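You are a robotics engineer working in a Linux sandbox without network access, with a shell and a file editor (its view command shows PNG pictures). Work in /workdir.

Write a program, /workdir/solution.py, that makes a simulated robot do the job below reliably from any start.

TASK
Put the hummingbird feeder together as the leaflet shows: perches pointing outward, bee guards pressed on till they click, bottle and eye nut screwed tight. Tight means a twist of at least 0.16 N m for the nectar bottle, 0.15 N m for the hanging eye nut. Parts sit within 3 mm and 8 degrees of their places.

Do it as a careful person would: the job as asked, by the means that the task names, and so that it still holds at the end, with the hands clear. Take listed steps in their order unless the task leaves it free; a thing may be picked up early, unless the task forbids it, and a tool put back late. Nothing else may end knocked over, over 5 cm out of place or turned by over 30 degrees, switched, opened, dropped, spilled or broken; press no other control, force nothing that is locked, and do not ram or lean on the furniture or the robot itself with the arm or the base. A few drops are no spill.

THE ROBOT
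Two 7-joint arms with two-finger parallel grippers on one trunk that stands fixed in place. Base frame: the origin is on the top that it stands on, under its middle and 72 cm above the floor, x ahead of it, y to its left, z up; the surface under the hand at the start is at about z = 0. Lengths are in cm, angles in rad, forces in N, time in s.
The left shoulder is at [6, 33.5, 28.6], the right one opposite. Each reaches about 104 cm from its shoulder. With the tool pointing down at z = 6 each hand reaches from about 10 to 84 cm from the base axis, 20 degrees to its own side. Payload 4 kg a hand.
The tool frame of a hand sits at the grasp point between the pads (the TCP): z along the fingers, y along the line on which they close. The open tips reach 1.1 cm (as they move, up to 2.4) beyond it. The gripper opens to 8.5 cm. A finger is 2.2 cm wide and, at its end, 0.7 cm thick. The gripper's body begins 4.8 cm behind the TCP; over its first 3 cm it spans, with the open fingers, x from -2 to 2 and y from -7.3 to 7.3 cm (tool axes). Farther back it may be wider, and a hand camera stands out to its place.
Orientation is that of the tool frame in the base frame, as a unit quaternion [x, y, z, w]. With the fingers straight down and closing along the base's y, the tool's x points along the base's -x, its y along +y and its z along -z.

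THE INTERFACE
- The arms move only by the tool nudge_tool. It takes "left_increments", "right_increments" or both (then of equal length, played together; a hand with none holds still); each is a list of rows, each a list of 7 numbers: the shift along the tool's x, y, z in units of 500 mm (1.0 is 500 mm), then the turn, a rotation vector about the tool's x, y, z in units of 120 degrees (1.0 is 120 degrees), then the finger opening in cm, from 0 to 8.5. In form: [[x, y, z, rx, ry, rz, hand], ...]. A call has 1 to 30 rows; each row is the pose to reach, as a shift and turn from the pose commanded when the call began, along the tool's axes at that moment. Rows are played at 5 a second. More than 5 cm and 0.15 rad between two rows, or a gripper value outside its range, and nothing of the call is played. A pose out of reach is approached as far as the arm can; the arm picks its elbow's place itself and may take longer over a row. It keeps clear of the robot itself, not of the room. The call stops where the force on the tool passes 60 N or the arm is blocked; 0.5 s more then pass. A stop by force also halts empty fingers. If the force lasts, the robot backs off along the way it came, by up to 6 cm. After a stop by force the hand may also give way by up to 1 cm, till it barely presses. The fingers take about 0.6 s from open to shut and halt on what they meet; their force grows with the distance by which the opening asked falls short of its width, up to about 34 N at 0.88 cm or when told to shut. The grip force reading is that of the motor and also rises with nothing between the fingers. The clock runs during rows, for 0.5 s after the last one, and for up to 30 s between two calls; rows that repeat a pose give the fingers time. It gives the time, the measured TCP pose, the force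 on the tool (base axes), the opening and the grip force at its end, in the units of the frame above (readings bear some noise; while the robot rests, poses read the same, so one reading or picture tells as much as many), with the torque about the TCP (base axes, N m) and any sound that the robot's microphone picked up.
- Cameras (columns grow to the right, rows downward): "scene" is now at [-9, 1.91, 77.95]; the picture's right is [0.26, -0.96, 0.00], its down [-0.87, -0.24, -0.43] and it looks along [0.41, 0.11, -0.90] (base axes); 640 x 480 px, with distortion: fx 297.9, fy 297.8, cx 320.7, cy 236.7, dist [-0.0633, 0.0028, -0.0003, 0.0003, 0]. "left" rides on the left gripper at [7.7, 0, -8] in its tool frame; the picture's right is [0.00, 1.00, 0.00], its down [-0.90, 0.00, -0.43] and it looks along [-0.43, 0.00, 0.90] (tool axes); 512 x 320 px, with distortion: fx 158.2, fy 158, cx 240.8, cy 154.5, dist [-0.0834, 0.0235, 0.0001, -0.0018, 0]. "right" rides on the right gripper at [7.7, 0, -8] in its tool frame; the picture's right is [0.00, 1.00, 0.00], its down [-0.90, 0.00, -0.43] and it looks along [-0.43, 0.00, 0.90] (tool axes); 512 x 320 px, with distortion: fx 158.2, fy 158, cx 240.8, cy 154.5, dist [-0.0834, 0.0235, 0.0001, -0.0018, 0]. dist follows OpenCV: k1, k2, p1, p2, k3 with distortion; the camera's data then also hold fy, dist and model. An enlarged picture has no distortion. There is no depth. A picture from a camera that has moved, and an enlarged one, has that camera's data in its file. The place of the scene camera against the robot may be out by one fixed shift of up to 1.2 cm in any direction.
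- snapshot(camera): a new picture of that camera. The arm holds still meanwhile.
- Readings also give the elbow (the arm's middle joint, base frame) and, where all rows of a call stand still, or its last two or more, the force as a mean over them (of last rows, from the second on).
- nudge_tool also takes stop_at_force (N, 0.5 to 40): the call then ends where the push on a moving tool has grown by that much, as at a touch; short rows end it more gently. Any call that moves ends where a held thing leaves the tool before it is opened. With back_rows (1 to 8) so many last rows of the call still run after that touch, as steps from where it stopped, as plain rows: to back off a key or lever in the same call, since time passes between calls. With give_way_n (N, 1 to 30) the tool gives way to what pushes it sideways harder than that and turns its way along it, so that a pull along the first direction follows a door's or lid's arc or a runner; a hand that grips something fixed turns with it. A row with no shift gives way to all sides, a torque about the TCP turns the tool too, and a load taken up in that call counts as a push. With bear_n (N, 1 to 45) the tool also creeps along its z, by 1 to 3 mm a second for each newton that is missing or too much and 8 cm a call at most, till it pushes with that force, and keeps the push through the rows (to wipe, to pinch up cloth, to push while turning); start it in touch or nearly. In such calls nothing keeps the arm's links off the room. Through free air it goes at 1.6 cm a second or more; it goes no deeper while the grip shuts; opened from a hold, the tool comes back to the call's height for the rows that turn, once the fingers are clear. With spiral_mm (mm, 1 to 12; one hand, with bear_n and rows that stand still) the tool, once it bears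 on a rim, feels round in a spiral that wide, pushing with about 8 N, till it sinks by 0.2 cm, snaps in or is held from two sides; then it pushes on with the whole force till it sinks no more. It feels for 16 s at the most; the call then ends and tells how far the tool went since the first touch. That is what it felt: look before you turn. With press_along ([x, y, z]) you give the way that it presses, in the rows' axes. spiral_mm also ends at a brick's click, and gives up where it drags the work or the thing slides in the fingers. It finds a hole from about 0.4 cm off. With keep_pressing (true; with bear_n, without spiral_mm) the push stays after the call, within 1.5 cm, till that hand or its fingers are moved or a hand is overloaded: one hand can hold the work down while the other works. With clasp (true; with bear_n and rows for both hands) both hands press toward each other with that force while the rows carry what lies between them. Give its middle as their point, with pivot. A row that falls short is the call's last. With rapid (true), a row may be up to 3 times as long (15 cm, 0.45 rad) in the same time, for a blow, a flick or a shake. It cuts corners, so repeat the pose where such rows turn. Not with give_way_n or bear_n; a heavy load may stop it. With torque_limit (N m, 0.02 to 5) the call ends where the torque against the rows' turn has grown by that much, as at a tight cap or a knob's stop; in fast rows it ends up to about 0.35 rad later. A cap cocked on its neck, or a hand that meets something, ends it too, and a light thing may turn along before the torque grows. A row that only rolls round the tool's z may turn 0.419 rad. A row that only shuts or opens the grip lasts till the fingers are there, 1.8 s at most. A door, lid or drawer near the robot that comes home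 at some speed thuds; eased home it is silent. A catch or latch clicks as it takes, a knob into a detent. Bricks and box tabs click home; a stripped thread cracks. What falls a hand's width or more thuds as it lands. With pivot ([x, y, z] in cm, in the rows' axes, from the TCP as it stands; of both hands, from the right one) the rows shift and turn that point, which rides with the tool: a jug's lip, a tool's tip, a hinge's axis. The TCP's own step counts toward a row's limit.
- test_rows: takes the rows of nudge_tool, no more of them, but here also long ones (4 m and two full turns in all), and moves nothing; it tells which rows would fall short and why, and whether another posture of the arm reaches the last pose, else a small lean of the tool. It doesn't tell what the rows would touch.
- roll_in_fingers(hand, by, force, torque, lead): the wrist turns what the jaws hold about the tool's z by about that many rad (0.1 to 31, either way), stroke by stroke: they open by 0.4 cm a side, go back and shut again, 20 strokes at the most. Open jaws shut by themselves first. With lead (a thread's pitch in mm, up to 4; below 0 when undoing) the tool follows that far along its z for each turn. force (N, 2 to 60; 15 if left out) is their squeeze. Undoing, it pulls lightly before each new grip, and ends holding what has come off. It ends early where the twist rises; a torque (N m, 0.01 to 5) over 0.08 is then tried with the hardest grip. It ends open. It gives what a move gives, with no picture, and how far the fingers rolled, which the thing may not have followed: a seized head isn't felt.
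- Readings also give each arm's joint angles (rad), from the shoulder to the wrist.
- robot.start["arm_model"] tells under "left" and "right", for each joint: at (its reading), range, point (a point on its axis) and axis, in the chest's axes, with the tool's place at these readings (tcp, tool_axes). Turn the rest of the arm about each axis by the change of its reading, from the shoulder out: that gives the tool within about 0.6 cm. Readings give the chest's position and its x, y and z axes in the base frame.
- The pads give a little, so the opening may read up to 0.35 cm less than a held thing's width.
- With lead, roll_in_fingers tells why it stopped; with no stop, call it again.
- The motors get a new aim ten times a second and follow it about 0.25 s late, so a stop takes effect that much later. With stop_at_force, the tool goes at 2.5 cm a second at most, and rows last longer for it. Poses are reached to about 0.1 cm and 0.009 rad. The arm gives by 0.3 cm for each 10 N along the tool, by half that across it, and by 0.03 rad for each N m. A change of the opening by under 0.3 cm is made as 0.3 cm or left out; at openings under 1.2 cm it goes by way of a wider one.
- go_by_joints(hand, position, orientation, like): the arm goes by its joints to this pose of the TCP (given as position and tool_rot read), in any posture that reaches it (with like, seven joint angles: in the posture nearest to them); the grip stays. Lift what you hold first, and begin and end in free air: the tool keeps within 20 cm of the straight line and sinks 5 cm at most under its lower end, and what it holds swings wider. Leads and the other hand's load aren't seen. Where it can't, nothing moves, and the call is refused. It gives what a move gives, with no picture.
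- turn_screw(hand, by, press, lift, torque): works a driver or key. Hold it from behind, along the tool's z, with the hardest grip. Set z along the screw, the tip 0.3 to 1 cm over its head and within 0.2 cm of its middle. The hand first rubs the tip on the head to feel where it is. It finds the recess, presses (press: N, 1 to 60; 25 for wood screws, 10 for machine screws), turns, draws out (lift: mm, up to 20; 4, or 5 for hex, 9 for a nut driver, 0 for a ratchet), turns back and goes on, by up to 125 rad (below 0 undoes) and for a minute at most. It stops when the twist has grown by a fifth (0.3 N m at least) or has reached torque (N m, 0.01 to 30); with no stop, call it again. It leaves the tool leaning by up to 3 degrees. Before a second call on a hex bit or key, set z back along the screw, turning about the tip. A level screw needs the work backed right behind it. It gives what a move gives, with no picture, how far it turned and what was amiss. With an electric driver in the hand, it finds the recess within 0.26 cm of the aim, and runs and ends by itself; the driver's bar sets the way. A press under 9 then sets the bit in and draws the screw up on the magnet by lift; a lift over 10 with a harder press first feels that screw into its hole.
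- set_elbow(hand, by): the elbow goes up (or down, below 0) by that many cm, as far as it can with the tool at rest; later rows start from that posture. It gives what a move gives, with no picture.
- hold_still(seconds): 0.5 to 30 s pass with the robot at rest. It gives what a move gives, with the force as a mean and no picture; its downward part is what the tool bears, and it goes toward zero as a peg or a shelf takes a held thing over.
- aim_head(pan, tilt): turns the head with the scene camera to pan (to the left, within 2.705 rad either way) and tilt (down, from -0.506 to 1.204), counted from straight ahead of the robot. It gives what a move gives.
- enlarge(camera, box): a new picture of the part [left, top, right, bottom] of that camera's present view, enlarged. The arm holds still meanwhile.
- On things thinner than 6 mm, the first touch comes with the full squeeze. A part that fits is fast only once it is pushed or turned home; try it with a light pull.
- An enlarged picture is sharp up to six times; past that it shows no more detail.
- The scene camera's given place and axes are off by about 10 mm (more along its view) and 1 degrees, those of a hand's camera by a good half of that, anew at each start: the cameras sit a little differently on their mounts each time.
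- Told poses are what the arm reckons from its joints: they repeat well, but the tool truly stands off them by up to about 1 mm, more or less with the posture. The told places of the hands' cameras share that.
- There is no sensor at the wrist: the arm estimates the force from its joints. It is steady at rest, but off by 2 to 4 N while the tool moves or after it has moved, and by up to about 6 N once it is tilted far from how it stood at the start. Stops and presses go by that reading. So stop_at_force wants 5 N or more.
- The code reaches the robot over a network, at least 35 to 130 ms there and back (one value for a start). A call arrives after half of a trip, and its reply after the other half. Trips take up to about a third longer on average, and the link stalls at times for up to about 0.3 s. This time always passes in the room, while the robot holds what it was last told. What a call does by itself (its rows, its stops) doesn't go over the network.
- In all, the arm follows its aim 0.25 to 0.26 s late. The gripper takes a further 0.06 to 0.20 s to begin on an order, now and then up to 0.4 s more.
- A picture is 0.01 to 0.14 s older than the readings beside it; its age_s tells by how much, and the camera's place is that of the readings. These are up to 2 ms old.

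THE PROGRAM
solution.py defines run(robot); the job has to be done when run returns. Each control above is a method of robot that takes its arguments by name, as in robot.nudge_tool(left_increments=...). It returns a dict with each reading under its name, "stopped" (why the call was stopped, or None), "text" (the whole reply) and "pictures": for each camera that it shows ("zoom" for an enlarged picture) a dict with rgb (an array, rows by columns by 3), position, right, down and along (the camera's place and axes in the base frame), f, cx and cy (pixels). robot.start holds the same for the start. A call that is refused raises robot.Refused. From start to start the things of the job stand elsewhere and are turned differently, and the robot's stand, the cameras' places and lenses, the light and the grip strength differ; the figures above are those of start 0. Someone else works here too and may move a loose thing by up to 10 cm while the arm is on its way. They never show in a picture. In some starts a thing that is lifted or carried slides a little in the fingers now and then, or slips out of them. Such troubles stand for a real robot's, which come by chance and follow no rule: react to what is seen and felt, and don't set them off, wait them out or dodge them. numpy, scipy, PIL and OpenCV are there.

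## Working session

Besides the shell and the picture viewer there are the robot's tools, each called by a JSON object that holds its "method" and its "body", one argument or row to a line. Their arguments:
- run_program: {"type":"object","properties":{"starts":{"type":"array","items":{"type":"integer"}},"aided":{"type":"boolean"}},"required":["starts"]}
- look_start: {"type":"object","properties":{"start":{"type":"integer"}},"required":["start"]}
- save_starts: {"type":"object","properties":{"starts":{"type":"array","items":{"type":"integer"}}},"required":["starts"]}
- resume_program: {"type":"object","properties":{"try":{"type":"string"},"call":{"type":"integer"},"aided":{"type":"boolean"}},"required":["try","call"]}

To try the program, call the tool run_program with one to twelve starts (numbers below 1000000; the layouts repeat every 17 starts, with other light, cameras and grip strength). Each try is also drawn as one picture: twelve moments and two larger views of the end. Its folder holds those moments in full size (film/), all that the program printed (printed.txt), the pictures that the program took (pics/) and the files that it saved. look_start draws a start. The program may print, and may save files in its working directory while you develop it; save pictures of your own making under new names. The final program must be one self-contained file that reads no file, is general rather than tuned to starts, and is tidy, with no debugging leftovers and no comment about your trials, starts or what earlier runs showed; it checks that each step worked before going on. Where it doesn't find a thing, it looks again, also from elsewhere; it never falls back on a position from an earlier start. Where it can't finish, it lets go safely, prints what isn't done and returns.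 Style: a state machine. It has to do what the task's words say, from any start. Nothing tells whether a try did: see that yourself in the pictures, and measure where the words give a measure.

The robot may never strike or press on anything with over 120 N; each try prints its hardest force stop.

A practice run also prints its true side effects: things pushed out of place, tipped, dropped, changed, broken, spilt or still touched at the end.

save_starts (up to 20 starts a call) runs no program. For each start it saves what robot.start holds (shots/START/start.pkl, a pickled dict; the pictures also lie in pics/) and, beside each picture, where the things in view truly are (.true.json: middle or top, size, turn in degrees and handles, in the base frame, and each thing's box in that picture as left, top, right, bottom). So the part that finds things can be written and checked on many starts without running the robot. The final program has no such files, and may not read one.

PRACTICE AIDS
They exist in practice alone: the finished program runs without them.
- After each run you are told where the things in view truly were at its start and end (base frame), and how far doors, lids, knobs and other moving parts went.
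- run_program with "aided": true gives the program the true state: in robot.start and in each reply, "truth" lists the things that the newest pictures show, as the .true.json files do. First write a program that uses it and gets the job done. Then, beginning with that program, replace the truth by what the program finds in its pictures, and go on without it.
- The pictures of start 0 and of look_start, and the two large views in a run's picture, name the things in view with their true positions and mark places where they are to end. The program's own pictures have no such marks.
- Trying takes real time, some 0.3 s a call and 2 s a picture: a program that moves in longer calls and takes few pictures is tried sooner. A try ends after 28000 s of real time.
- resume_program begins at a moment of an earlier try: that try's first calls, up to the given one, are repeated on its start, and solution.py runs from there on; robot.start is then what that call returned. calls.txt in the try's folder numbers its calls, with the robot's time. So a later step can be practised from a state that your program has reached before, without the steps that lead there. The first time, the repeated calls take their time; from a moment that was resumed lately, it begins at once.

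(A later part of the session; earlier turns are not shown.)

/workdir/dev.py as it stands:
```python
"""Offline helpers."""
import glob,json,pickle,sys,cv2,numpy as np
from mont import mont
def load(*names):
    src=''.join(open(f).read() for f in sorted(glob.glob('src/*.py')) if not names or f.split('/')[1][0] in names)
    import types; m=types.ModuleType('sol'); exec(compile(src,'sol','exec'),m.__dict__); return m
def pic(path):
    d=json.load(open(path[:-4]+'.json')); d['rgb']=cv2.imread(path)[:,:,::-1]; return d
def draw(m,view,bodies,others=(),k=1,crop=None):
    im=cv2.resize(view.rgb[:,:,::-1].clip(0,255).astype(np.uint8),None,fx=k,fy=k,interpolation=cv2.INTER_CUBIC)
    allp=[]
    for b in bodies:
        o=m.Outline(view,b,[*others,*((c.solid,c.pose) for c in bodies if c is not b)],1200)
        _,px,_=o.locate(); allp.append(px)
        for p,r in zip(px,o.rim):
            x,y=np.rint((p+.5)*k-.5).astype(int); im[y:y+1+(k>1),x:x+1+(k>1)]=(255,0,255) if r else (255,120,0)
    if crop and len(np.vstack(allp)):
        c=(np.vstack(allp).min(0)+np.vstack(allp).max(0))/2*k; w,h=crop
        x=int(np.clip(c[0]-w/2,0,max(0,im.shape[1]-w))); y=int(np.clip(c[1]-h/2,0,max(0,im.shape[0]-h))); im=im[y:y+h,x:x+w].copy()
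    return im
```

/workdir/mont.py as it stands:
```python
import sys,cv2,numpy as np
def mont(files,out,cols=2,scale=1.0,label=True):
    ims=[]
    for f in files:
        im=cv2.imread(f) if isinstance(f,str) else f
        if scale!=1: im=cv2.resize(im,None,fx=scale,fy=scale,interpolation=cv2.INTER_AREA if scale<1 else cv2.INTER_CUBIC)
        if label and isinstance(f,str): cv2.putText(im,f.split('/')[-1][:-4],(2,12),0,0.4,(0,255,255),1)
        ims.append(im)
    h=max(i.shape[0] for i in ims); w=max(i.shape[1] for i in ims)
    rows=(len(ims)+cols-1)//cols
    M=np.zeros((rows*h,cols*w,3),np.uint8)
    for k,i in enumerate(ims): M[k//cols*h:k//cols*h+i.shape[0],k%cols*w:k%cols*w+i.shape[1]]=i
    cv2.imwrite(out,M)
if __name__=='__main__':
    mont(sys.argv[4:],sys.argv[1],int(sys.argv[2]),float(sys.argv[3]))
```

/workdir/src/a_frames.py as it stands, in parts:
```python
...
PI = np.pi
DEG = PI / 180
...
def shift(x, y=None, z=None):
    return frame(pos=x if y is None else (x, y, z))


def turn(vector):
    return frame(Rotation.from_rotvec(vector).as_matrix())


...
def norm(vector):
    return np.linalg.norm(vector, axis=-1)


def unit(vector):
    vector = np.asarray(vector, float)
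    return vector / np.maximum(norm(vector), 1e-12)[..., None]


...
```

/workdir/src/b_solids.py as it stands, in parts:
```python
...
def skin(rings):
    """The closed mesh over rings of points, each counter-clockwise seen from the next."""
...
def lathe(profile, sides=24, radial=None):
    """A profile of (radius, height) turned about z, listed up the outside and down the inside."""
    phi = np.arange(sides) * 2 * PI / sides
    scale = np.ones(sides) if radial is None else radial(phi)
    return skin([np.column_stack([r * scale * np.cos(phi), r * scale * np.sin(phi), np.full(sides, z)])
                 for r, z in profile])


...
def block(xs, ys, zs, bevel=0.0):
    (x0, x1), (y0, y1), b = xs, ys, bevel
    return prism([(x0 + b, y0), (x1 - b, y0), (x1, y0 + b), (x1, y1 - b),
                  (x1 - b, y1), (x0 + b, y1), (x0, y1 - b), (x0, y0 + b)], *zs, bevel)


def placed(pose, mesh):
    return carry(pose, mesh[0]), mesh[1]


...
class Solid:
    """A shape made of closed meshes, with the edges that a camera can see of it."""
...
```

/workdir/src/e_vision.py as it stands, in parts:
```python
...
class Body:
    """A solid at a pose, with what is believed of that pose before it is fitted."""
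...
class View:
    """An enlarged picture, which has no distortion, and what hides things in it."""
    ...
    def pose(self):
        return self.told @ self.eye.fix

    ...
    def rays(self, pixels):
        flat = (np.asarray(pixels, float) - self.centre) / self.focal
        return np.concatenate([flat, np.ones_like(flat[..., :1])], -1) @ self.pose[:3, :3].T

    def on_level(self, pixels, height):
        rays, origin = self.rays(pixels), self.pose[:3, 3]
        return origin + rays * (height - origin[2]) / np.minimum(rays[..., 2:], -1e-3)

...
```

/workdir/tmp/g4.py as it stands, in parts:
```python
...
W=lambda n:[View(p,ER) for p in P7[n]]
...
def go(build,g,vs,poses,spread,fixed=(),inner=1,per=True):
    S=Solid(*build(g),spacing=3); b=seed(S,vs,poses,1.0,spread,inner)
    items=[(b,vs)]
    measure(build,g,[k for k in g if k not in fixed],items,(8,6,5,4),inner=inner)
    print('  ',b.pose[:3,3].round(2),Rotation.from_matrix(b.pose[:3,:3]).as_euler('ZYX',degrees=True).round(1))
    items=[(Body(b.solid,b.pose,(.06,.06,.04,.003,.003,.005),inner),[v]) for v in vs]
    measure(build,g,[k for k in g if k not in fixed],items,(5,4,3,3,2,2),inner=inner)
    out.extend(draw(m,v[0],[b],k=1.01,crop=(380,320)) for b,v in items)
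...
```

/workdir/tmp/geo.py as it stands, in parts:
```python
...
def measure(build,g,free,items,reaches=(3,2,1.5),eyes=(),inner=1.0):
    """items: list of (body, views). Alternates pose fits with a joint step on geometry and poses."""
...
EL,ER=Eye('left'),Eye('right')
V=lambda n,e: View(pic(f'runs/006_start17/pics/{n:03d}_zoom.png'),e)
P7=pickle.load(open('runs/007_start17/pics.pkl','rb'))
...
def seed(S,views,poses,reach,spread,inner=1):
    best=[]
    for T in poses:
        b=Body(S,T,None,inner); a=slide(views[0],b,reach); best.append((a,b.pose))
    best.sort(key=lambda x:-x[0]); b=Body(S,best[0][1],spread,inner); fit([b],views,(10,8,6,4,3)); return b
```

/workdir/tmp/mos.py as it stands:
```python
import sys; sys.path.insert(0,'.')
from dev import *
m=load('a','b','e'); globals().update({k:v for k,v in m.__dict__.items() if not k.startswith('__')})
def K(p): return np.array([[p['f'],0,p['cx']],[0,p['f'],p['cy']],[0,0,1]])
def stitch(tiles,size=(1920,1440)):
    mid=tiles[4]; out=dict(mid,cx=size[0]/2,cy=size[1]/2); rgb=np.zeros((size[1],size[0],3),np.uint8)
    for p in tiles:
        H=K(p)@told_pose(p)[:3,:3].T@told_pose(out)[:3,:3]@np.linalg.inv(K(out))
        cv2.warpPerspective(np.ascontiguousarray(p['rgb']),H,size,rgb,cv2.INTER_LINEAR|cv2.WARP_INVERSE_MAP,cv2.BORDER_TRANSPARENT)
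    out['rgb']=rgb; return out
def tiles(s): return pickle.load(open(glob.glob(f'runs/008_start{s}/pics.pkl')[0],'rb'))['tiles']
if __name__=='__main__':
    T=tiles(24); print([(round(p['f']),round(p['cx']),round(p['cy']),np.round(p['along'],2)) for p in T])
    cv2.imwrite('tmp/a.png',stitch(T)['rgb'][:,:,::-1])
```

View /workdir/tmp/a.png

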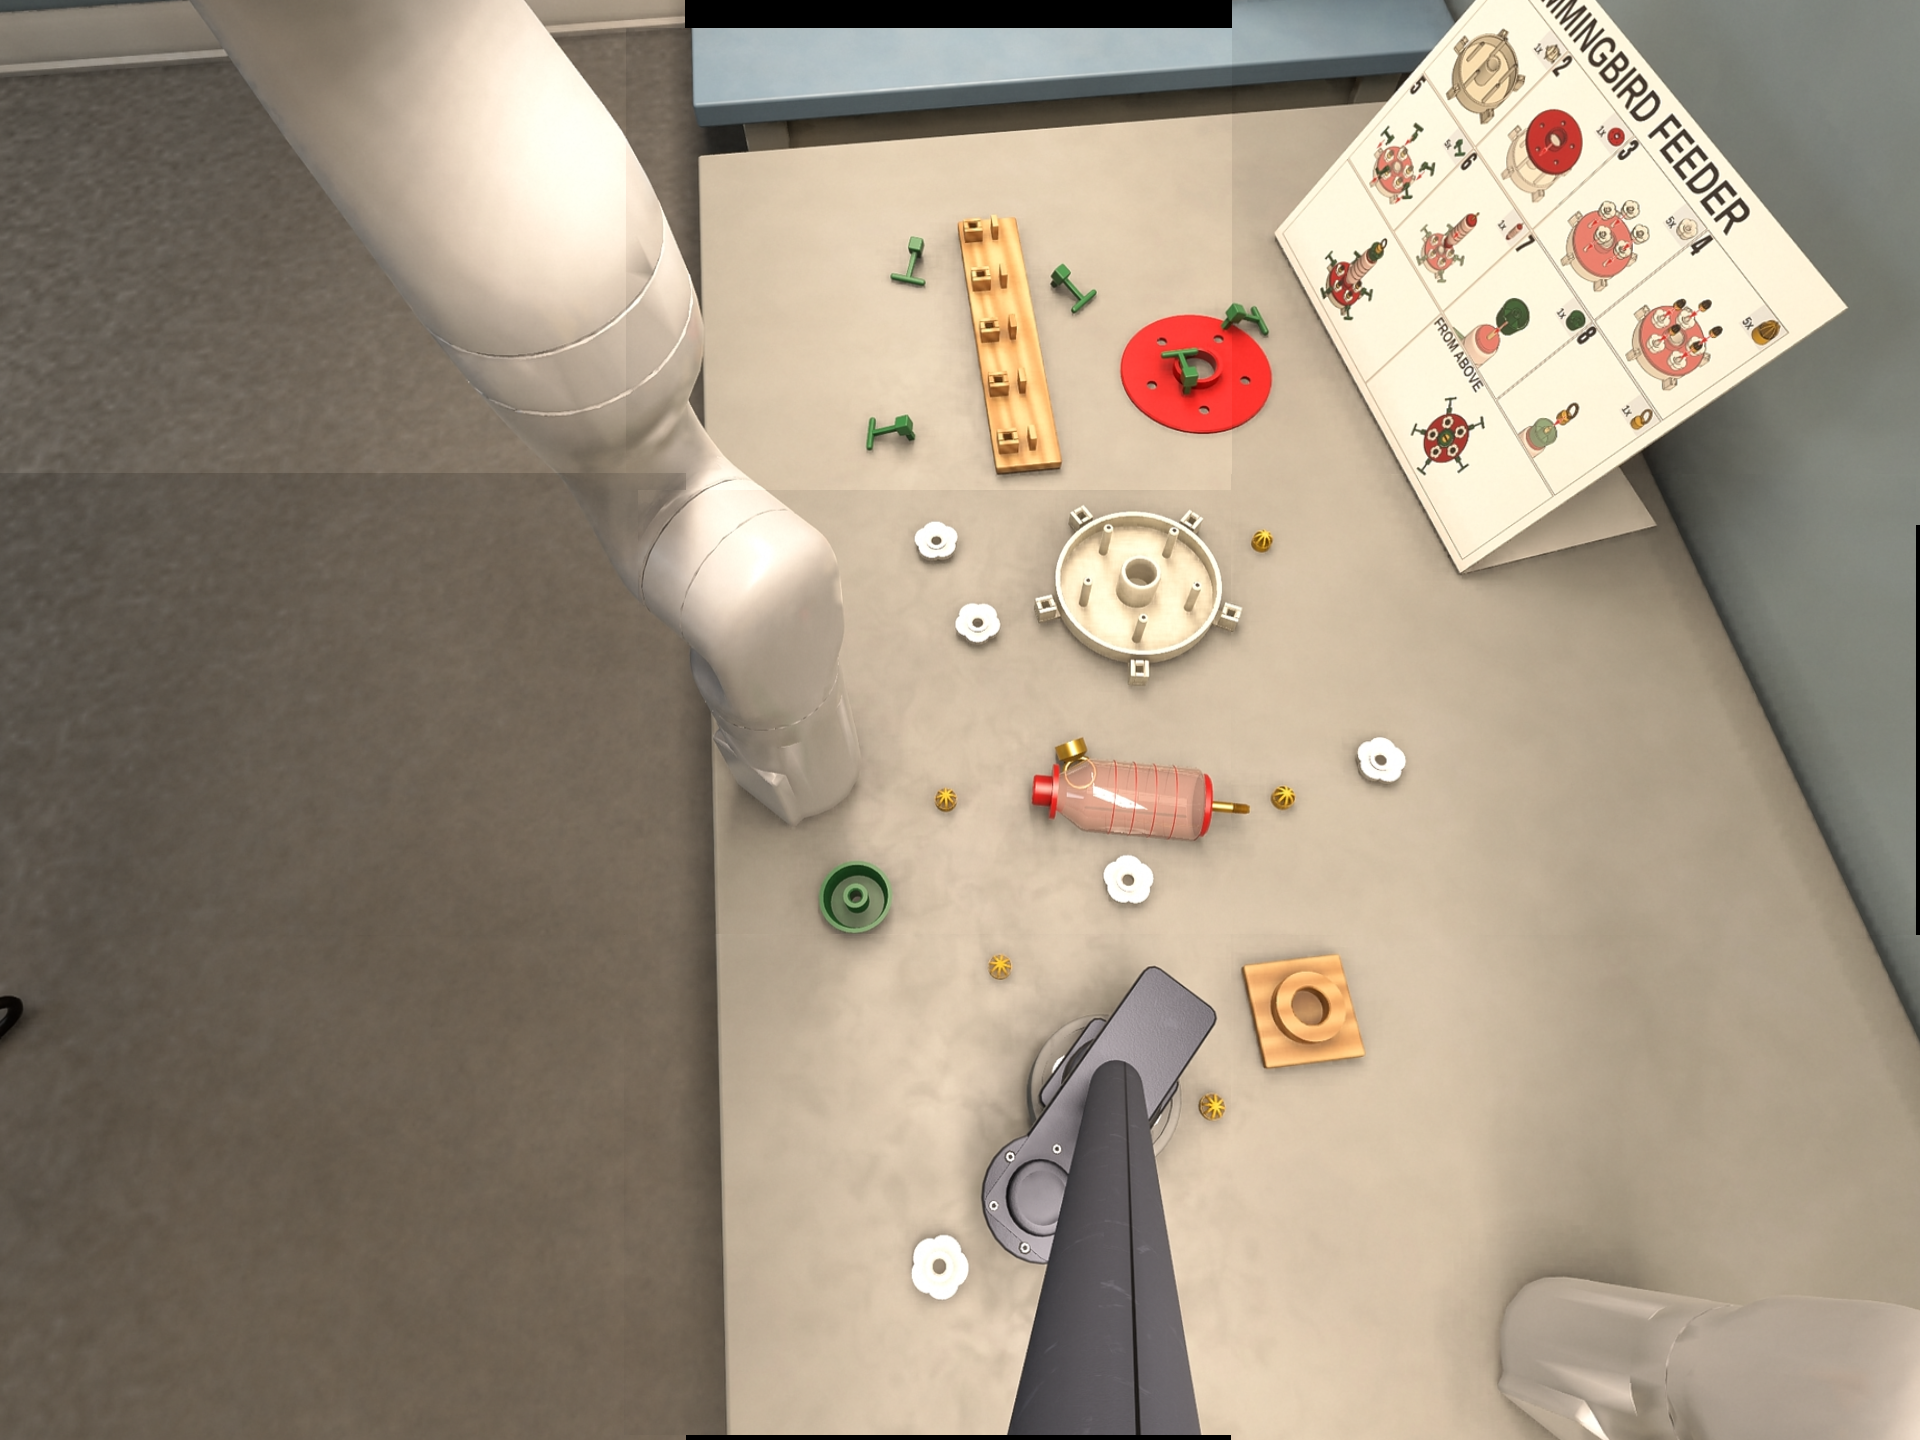

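```bash
cd /workdir; ls runs/008_start24/film; python -c "
import pickle,numpy as np,cv2,glob
from mont import mont
P=pickle.load(open('runs/007_start17/pics.pkl','rb'))
L=[p['rgb'][:,:,::-1].copy() for p in P['mast']]
f=sorted(glob.glob('runs/008_start24/film/*'))[-1]; im=cv2.imread(f); print(f,im.shape); L.append(cv2.resize(im,None,fx=512/im.shape[1],fy=512/im.shape[1],interpolation=cv2.INTER_AREA))
mont(L,'tmp/a.png',2)
for p in P['mast']: print(np.round(p['position'],1),p['reading']['head pan, tilt'])
for s in range(17):
    r=pickle.load(open(f'shots/{s}/start.pkl','rb')); print(s,r['head pan, tilt'],r['pictures']['scene']['position'],r['chest position'])
"
```

```text
00_0s.png
01_0s.png
02_0s.png
03_6s.png
04_6s.png
05_6s.png
06_6s.png
07_6s.png
08_6s.png
09_8s.png
10_8s.png
11_8s.png
runs/008_start24/film/11_8s.png (400, 640, 3)
[ 32.8 -11.6  40.7] [0.375, 1.201]
[ -4.8 -25.1  65.6] [0.375, 1.201]
[ -4.8 -25.1  65.6] [0.375, 1.201]
0 [0.265, 1.131] [-9.    1.91 77.95] [-0.0, 0.01, 28.58]
1 [0.136, 1.138] [-8.89  0.97 77.9 ] [0.02, 0.0, 28.56]
2 [0.38, 1.131] [-9.26  2.69 77.95] [0.01, 0.02, 28.58]
3 [0.096, 1.047] [-8.01  0.78 78.59] [0.02, 0.0, 28.56]
4 [0.255, 1.04] [-8.18  2.04 78.65] [-0.01, 0.0, 28.58]
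5 [-0.506, 1.124] [-9.6  -3.55 78.  ] [0.01, 0.03, 28.56]
6 [0.251, 1.141] [-9.08  1.79 77.88] [-0.01, -0.01, 28.59]
7 [0.529, 1.189] [-10.22   3.37  77.55] [0.0, 0.03, 28.56]
8 [0.051, 1.038] [-7.91  0.4  78.66] [-0.0, -0.01, 28.58]
9 [0.412, 1.059] [-8.75  3.17 78.5 ] [-0.0, 0.02, 28.58]
10 [-0.387, 1.086] [-8.9  -2.9  78.29] [0.0, -0.01, 28.57]
11 [0.278, 1.08] [-8.58  2.12 78.33] [0.0, -0.01, 28.57]
12 [-0.047, 1.065] [-8.15 -0.36 78.44] [-0.0, 0.01, 28.58]
13 [0.051, 0.99] [-7.49  0.43 79.06] [-0.01, -0.01, 28.57]
14 [-0.246, 1.201] [-9.62 -1.59 77.47] [-0.0, 0.0, 28.59]
15 [0.182, 1.201] [-9.53  1.18 77.48] [-0.01, 0.0, 28.57]
16 [0.108, 1.03] [-7.87  0.88 78.74] [0.0, -0.01, 28.58]
```

View /workdir/tmp/a.png

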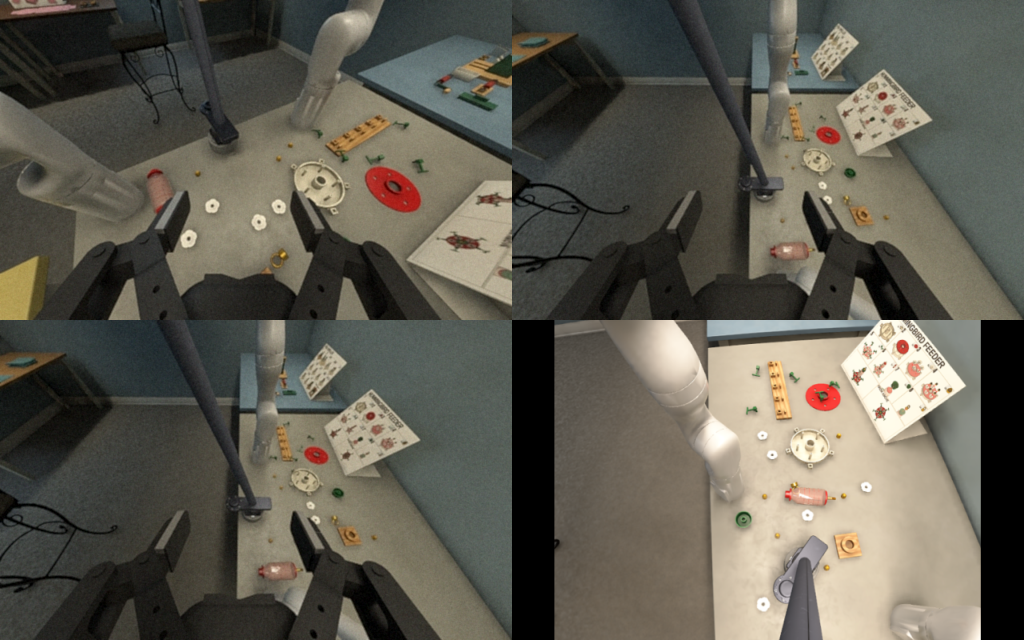

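```bash
cd /workdir; cat > tmp/g7.py <<'E'
exec(open('tmp/geo.py').read()); EL.fix,ER.fix,G=pickle.load(open('tmp/cal17b.pkl','rb'))
exec(open('tmp/mos.py').read().split("if __name__")[0].split("def K")[1].join(["def K",""]))
v=View(P7['mast'][1],ER)
for px in [(248,178),(172,0),(210,88),(227,182),(271,180),(271,190),(251,200)]:
    r=v.rays(np.array(px,float)); o=v.pose[:3,3]; print(px,(o-r*o[1]/r[1]).round(1))
ES=Eye('scene'); v=View(stitch(tiles(24)),ES)
f=lambda p,z: v.on_level(np.array(p,float),z).round(1)
A,B,C=f((1276,235),0),f((1462,572),0),f((1655,527),0); print('leaflet',A,B,C,norm(A-B),norm(B-C))
d=unit(A-B); r=v.rays(np.array([1847,307.])); o=v.pose[:3,3]; P=o+r*((B-o)@d)/(r@d); print('top',P,(P-B)@unit(C-B),norm(P-B))
print('bar',[f(p,12).tolist() for p in [(1152,967),(1217,1015),(1040,1198),(983,1198)]],'foot',[f(p,3).tolist() for p in [(1028,1090),(1181,1110)]])
R=[f(p,1.0) for p in [(958,222),(1016,218),(1060,462),(996,467)]]; print('rack',R,norm(np.array(R)-np.roll(R,1,0)))
R=[f(p,1.0) for p in [(1243,966),(1338,956),(1364,1056),(1264,1066)]]; print('stand',R,norm(np.array(R)-np.roll(R,1,0)))
print('table',f((700,157),0),f((727,1400),0),f((1370,104),0),f((1700,590),0),f((1900,1010),0))
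v=View(stitch(tiles(17)),ES); cv2.imwrite('tmp/a.png',cv2.resize(v.rgb[:,:,::-1],None,fx=.5,fy=.5,interpolation=cv2.INTER_AREA))
mont([f'runs/006_start17/pics/{n:03d}_zoom.png' for n in (25,28,33)],'tmp/b.png',3)
E
python tmp/g7.py
```

```text
(248, 178) [-2.4 -0.  14.8]
(172, 0) [-12.9  -0.   62.9]
(210, 88) [-10.4   0.   51.7]
(227, 182) [-10.8   0.   11.2]
(271, 180) [ 6.8  0.  12.9]
(271, 190) [8.5 0.  2.3]
(251, 200) [ -0.    0.  -11.7]
leaflet [80.9 33.9  0. ] [55.4 -0.2  0. ] [ 70.4 -11.7   0. ] 42.5800422733468 18.901058171435807
top [67.65551897 -9.36468427 26.25063457] 15.302140814451942 30.38560511881066
bar [[6.9, 2.5, 12.0], [6.9, -2.3, 12.0], [-8.1, 0.3, 12.0], [-10.1, 2.9, 12.0]] foot [[-2.9, 4.3, 3.0], [2.4, -4.6, 3.0]]
rack [array([61.1, 60.4,  1. ]), array([65.3, 56. ,  1. ]), array([42.7, 34.2,  1. ]), array([38.7, 38.5,  1. ])] [31.32682557  6.08276253 31.40063694  5.87281874]
stand [array([13.9, -3. ,  1. ]), array([18.8, -8.1,  1. ]), array([ 13.8, -13.1,   1. ]), array([ 8.8, -7.9,  1. ])] [7.07248188 7.07248188 7.07106781 7.21387552]
table [52.6 89.3  0. ] [-29.4   8.4   0. ] [105.   36.1   0. ] [ 66.5 -17.4   0. ] [ 41.  -42.6   0. ][ WARN:0@2.821] global loadsave.cpp:1063 imwrite_ Unsupported depth image for selected encoder is fallbacked to CV_8U.
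```

View /workdir/tmp/a.png

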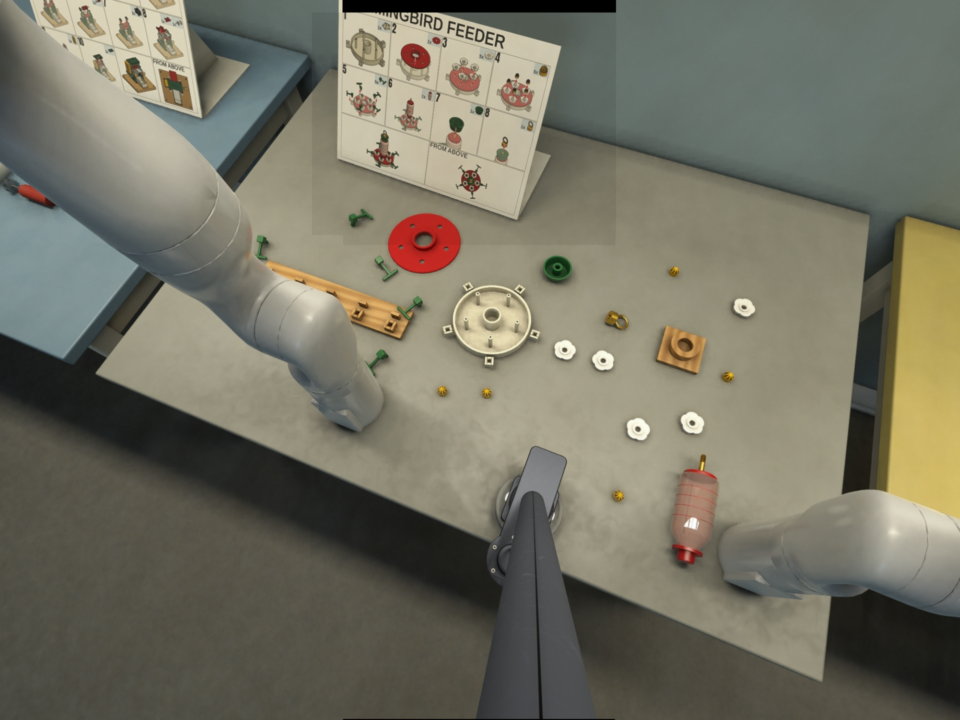

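View /workdir/tmp/b.png

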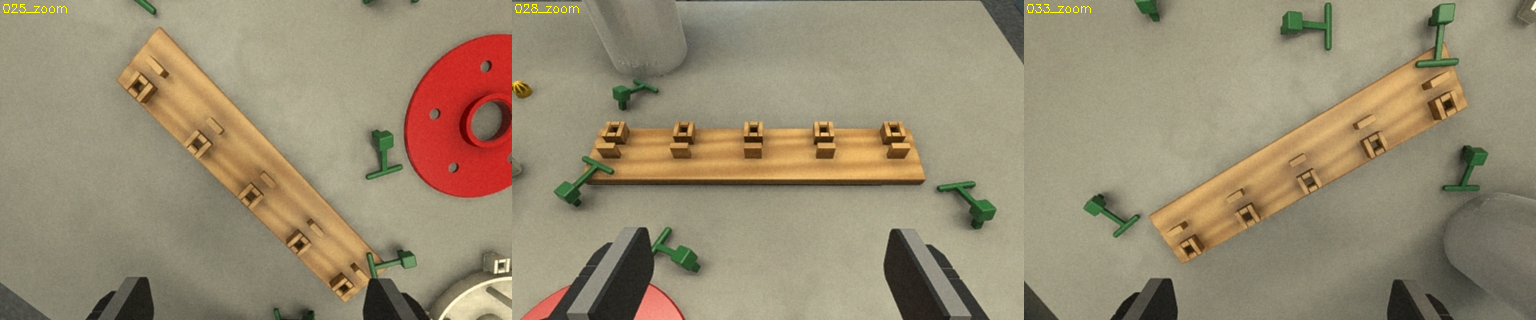

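```bash
cd /workdir; cat > tmp/g8.py <<'E'
exec(open('tmp/geo.py').read()); EL.fix,ER.fix,G=pickle.load(open('tmp/cal17b.pkl','rb'))
exec(open('tmp/mos.py').read().split("if __name__")[0].split("def K")[1].join(["def K",""]))
def rack(g):
    L=[block((-g['L'],g['L']),(-g['W'],g['W']),(0,g['H']),.02)]
    for k in range(-2,3):
        L+=[block((k*g['P']-g['s'],k*g['P']+g['s']),(g['sy']-g['s'],g['sy']+g['s']),(.3,g['sh']),.02),block((k*g['P']-g['f'],k*g['P']+g['f']),(g['fy']-g['ft'],g['fy']+g['ft']),(.3,g['fh']),.02)]
    return L
vs=[V(n,EL) for n in (25,28,33)]
c=vs[1].on_level(np.array([[76,180],[413,181],[399,129.]]),.8); print(c)
s=vs[1].on_level(np.array([[104,130],[241,130],[381,130.],[241,146]]),2.3); print(s)
g=dict(L=15.7,W=3,H=.8,P=6.6,s=.9,sy=1.8,sh=2.3,f=.8,fy=-.4,ft=.2,fh=2.5)
d=unit(c[1]-c[0]); T=shift(*((c[0]+c[1])/2+np.cross(Z,d)*3)[:2],0)@turn(Z*np.arctan2(d[1],d[0]))
b=Body(Solid(*rack(g),spacing=3),T,FLAT); fit([b],vs,(8,6,4,3))
measure(rack,g,list(g),[(b,vs)],(4,4,3,3,2,2,2,1.5)); print(b.pose[:3,3])
out=[draw(m,v,[b]) for v in vs[:2]]
ES=Eye('scene'); v=View(stitch(tiles(17)),ES)
C=v.on_level(2*np.array([[97,376],[333,68],[869,214],[823,681.]]),0); print(C,norm(C-np.roll(C,1,0)))
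def stand(g): return [block((-g['W'],g['W']),(-g['W'],g['W']),(0,g['H']),.02),lathe([(0,.3),(g['R'],.3),(g['R'],g['T']),(g['Ri'],g['T']),(g['Ri'],.6),(0,.6)],24)]
vs=[View(pic('runs/003_start0/pics/012_zoom.png'),ES)]
g=dict(W=3.5,H=.8,R=2.45,T=2.6,Ri=1.32)
b=seed(Solid(*stand(g)),vs,[shift(34.8,-15.5,0)],2,FLAT); measure(stand,g,list(g),[(b,vs)],(8,6,4,4,3,3,2,2,2,1.5)); out.append(draw(m,vs[0],[b],k=1.01,crop=(300,320)))
mont(out,'tmp/a.png',3)
E
python tmp/g8.py
```

```text
[[25.00240292 31.52684928  0.8       ]
 [24.9594002  62.00995753  0.8       ]
 [18.83944903 62.24755935  0.8       ]]
[[20.36184943 33.39988109  2.3       ]
 [20.3049033  46.3996489   2.3       ]
 [20.24684477 59.65335926  2.3       ]
 [22.20822552 46.45857915  2.3       ]]
{'L': '15.440', 'W': '2.928', 'H': '1.179?', 'P': '6.587', 's': '0.879', 'sy': '1.702', 'sh': '2.660?', 'f': '0.786', 'fy': '-0.510', 'ft': '0.272', 'fh': '2.980?'} [0.82]
[2.21178131e+01 4.64255326e+01 1.86319550e-02]
[[ -4.34480581  76.11953573   0.        ]
 [ 81.69516099  76.57355436   0.        ]
 [ 82.19416267 -46.56667453   0.        ]
 [ -4.56583835 -45.63387179   0.        ]] [121.75360815  86.04116468 123.14123994  86.7650154 ]
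{'W': '3.568', 'H': '1.101?', 'R': '2.400', 'T': '2.754?', 'Ri': '1.303'} [0.83]
```

View /workdir/tmp/a.png

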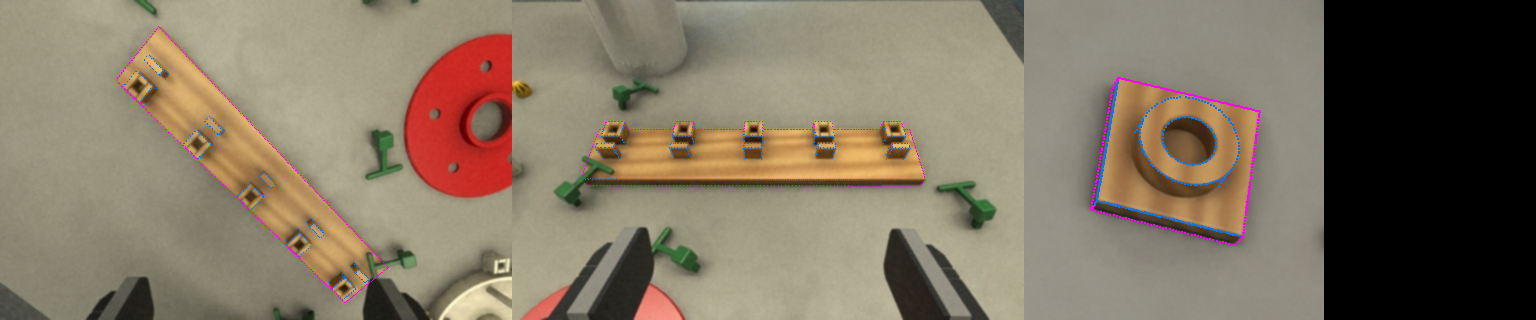

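```bash
cd /workdir; python -c "
import pickle,numpy as np,cv2,glob
from mont import mont
P=pickle.load(open('runs/007_start17/pics.pkl','rb'))
L=[cv2.resize(cv2.imread(f'runs/003_start0/pics/00{n}_zoom.png'),(512,384),interpolation=cv2.INTER_AREA) for n in (8,9)]+[P['leaf'][0]['rgb'][:,:,::-1].copy()]
mont(L,'tmp/a.png',3)
"
```

```text
(no output)
```

View /workdir/tmp/a.png

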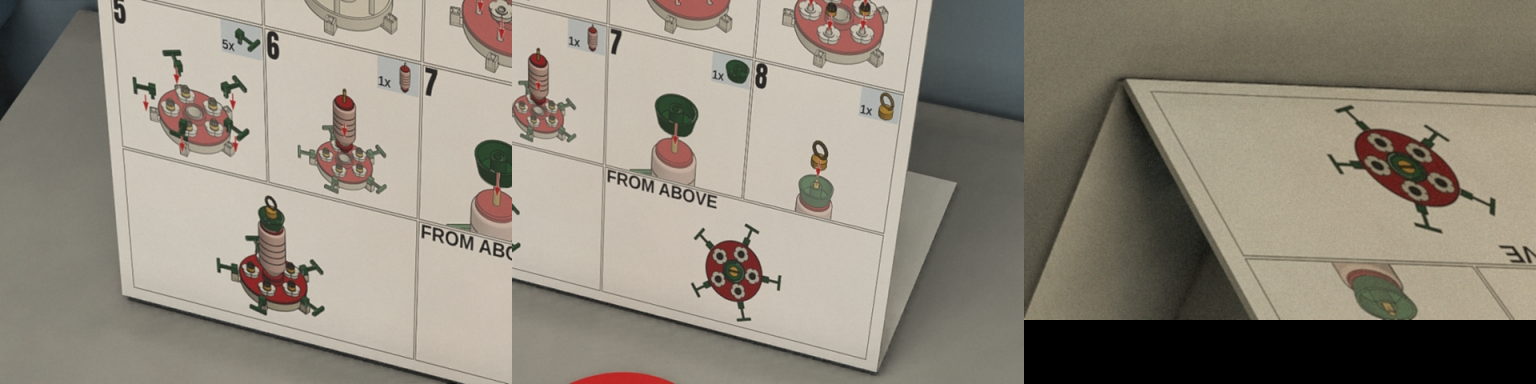

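```bash
cd /workdir; cat > tmp/g9.py <<'E'
exec(open('tmp/geo.py').read())
im=P7['leaf'][0]['rgb'][:,:,::-1].copy()
src=np.float32([[329,102],[433,103],[470,208],[404,230],[309,164]])-0
dst=np.float32([[300+260*np.cos(a),300+260*np.sin(a)] for a in np.arange(5)*2*PI/5])
src=np.float32([[324,103],[409,103],[468,206],[404,228],[311,165]])
H,_=cv2.findHomography(src,dst); a=cv2.warpPerspective(im,H,(600,600),flags=cv2.INTER_CUBIC)
im=cv2.imread('runs/003_start0/pics/009_zoom.png')
src=np.float32([[186,234],[240,229],[267,283],[232,319],[183,287]])*1.25
H,_=cv2.findHomography(src,dst); b=cv2.warpPerspective(im,H,(600,600),flags=cv2.INTER_CUBIC)
mont([a[120:480,120:480],b[120:480,120:480]],'tmp/a.png',2)
E
python tmp/g9.py
```

```text
(no output)
```

View /workdir/tmp/a.png

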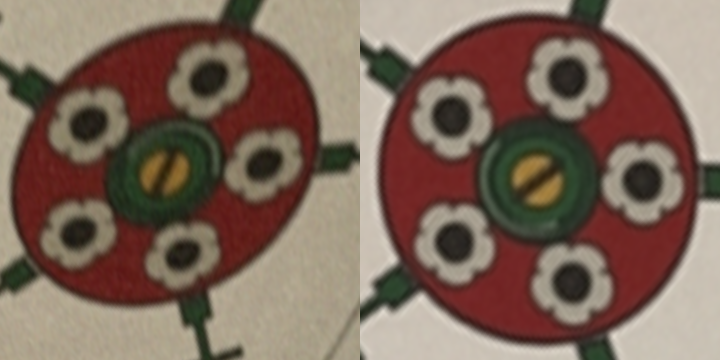

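```bash
cd /workdir; cat > tmp/col.py <<'E'
exec(open('tmp/mos.py').read().split("if __name__")[0])
def ramp(v,a,b): return np.clip((v-a)/(b-a),0,1)
def stains(rgb,ppc):
    logs=np.log(cv2.GaussianBlur(rgb.astype(np.float32),(0,0),.8)+8)
    red,yel=logs[...,0]-logs[...,1],(logs[...,0]+logs[...,1])/2-logs[...,2]
    grey=(np.abs(red)<.2)&(np.abs(yel-.1)<.3)&(logs[...,1]>4)
    red,yel=red-np.median(red[grey]),yel-np.median(yel[grey])
    light=logs.mean(2); k=max(1,int(ppc/2)); small=(light[::k,::k]*40).astype(np.uint8)
    back=cv2.resize(cv2.medianBlur(small,17),light.shape[::-1]).astype(np.float32)/40
    S=dict(red=ramp(red,.08,.2)*ramp(yel-.5*red,.25,.1),green=ramp(-red,.1,.3)*ramp(yel-.5*red,0,.1),
      gold=ramp(yel-.5*red,.4,.7),wood=ramp(yel-.5*red,.12,.22)*ramp(red,.05,.12),white=ramp(light-back,.1,.25)*ramp(np.hypot(red,yel),.3,.2))
    return S
def show(rgb,ppc):
    S=stains(rgb,ppc); out=rgb.astype(float)*.25
    for k,c in dict(white=(255,255,255),wood=(120,70,200),red=(255,0,0),green=(0,255,0),gold=(255,255,0)).items(): out=out*(1-S[k][...,None])+S[k][...,None]*c
    return out[:,:,::-1].astype(np.uint8)
if __name__=='__main__':
    L=[]
    for s in (17,21,22,24):
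        rgb=stitch(tiles(s))['rgb']; L.append(cv2.resize(show(rgb,10)[100:1300,300:1700],(560,480),interpolation=cv2.INTER_AREA))
    P7=pickle.load(open('runs/007_start17/pics.pkl','rb'))
    for rgb,p in [(P7['bottle'][0]['rgb'],16),(P7['fingers'][0]['rgb'],7),(P7['nut'][2]['rgb'],50),(P7['moat'][0]['rgb'],40),(pic('runs/006_start17/pics/015_zoom.png')['rgb'],16)]: L.append(show(rgb,p))
    mont(L[:4],'tmp/a.png',2); mont(L[4:],'tmp/b.png',3,.7)
E
python tmp/col.py
```

```text
(no output)
```

View /workdir/tmp/a.png

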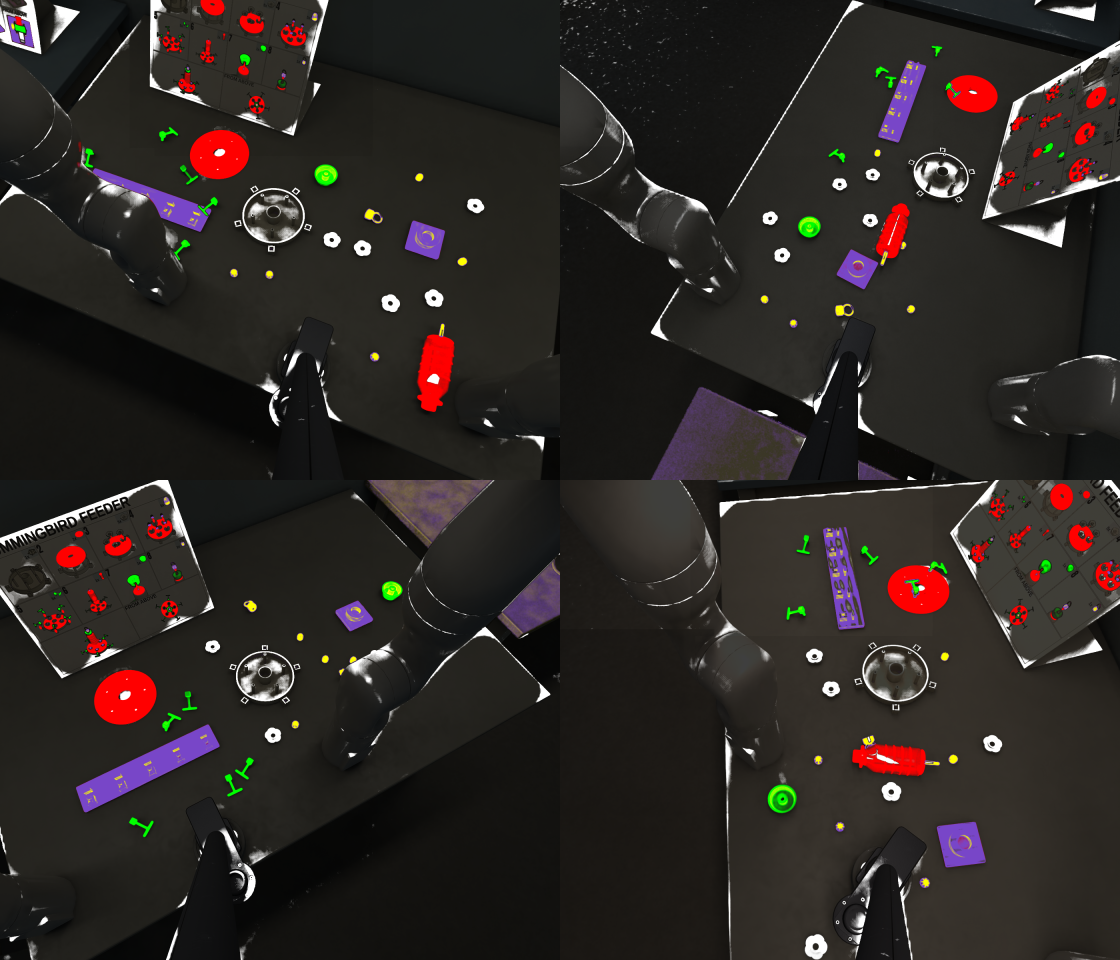

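View /workdir/tmp/b.png

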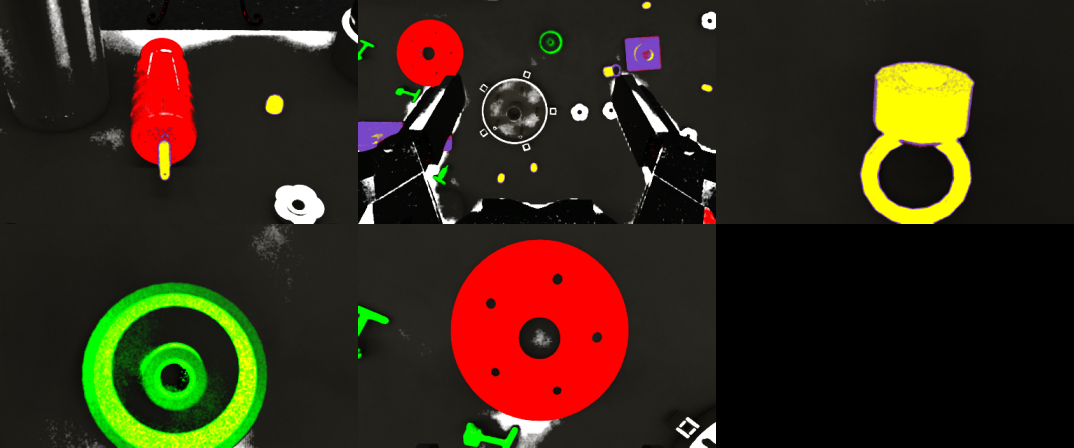

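```bash
cd /workdir; python -c "
import pickle,numpy as np,cv2,glob
from mont import mont
P=pickle.load(open('runs/007_start17/pics.pkl','rb'))
L=[p['rgb'][:,:,::-1].copy() for k in ('guard','guard2') for p in P[k]]
def crop(im):
    a=im.astype(int); m=(a[...,2]-a[...,0])>70; y,x=np.nonzero(m); x,y=int(np.median(x)),int(np.median(y)); im=cv2.copyMakeBorder(im,70,70,70,70,0); return cv2.resize(im[y:y+140,x:x+140],None,fx=2.2,fy=2.2,interpolation=cv2.INTER_CUBIC)
mont([crop(i) for i in L],'tmp/a.png',4)
"
```

```text
(no output)
```

View /workdir/tmp/a.png

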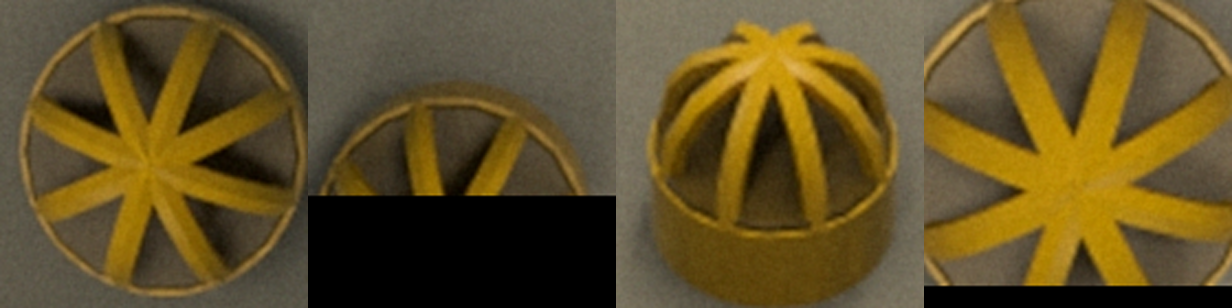

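```bash
cd /workdir; cat > tmp/g10.py <<'E'
exec(open('tmp/g4.py').read().split("go(flower")[0])
def guard(g):
    a=np.linspace(0,PI,11); c=np.arange(4)*PI/2+PI/4
    rib=skin([[((g['D']+s*g['t']*np.cos(k))*np.cos(t),s*g['w']*np.sin(k),g['B']+(g['DH']+s*g['t']*np.cos(k))*np.sin(t)) for k in c] for s,t in zip([0]+[1.414]*11+[0],[0,*a,PI])])
    return [lathe([(g['Ri'],0),(g['R'],0),(g['R'],g['H']),(g['Ri'],g['H']),(g['Ri'],0)],24)]+[placed(turn(Z*k*PI/4),rib) for k in range(4)]
vs=W('guard2')
go(guard,dict(R=.84,Ri=.78,H=.76,D=.72,DH=.8,B=.74,w=.08,t=.05),vs,[shift(15.55,12.85,0)@turn(Z*a*DEG) for a in range(0,45,5)],(3,3,.15,.002,.002,1))
mont(out,'tmp/a.png',3)
E
python tmp/g10.py
```

```text
{'R': '0.847', 'Ri': '0.827', 'H': '0.742', 'D': '0.780', 'DH': '0.871', 'B': '0.712', 'w': '0.077', 't': '0.038'} [0.45]
   [15.51 12.81 -0.07] [41.6 -0.3 -0. ]
{'R': '0.830', 'Ri': '0.830', 'H': '0.775', 'D': '0.820', 'DH': '0.931', 'B': '0.687', 'w': '0.084', 't': '0.000'} [0.73, 0.74]
```

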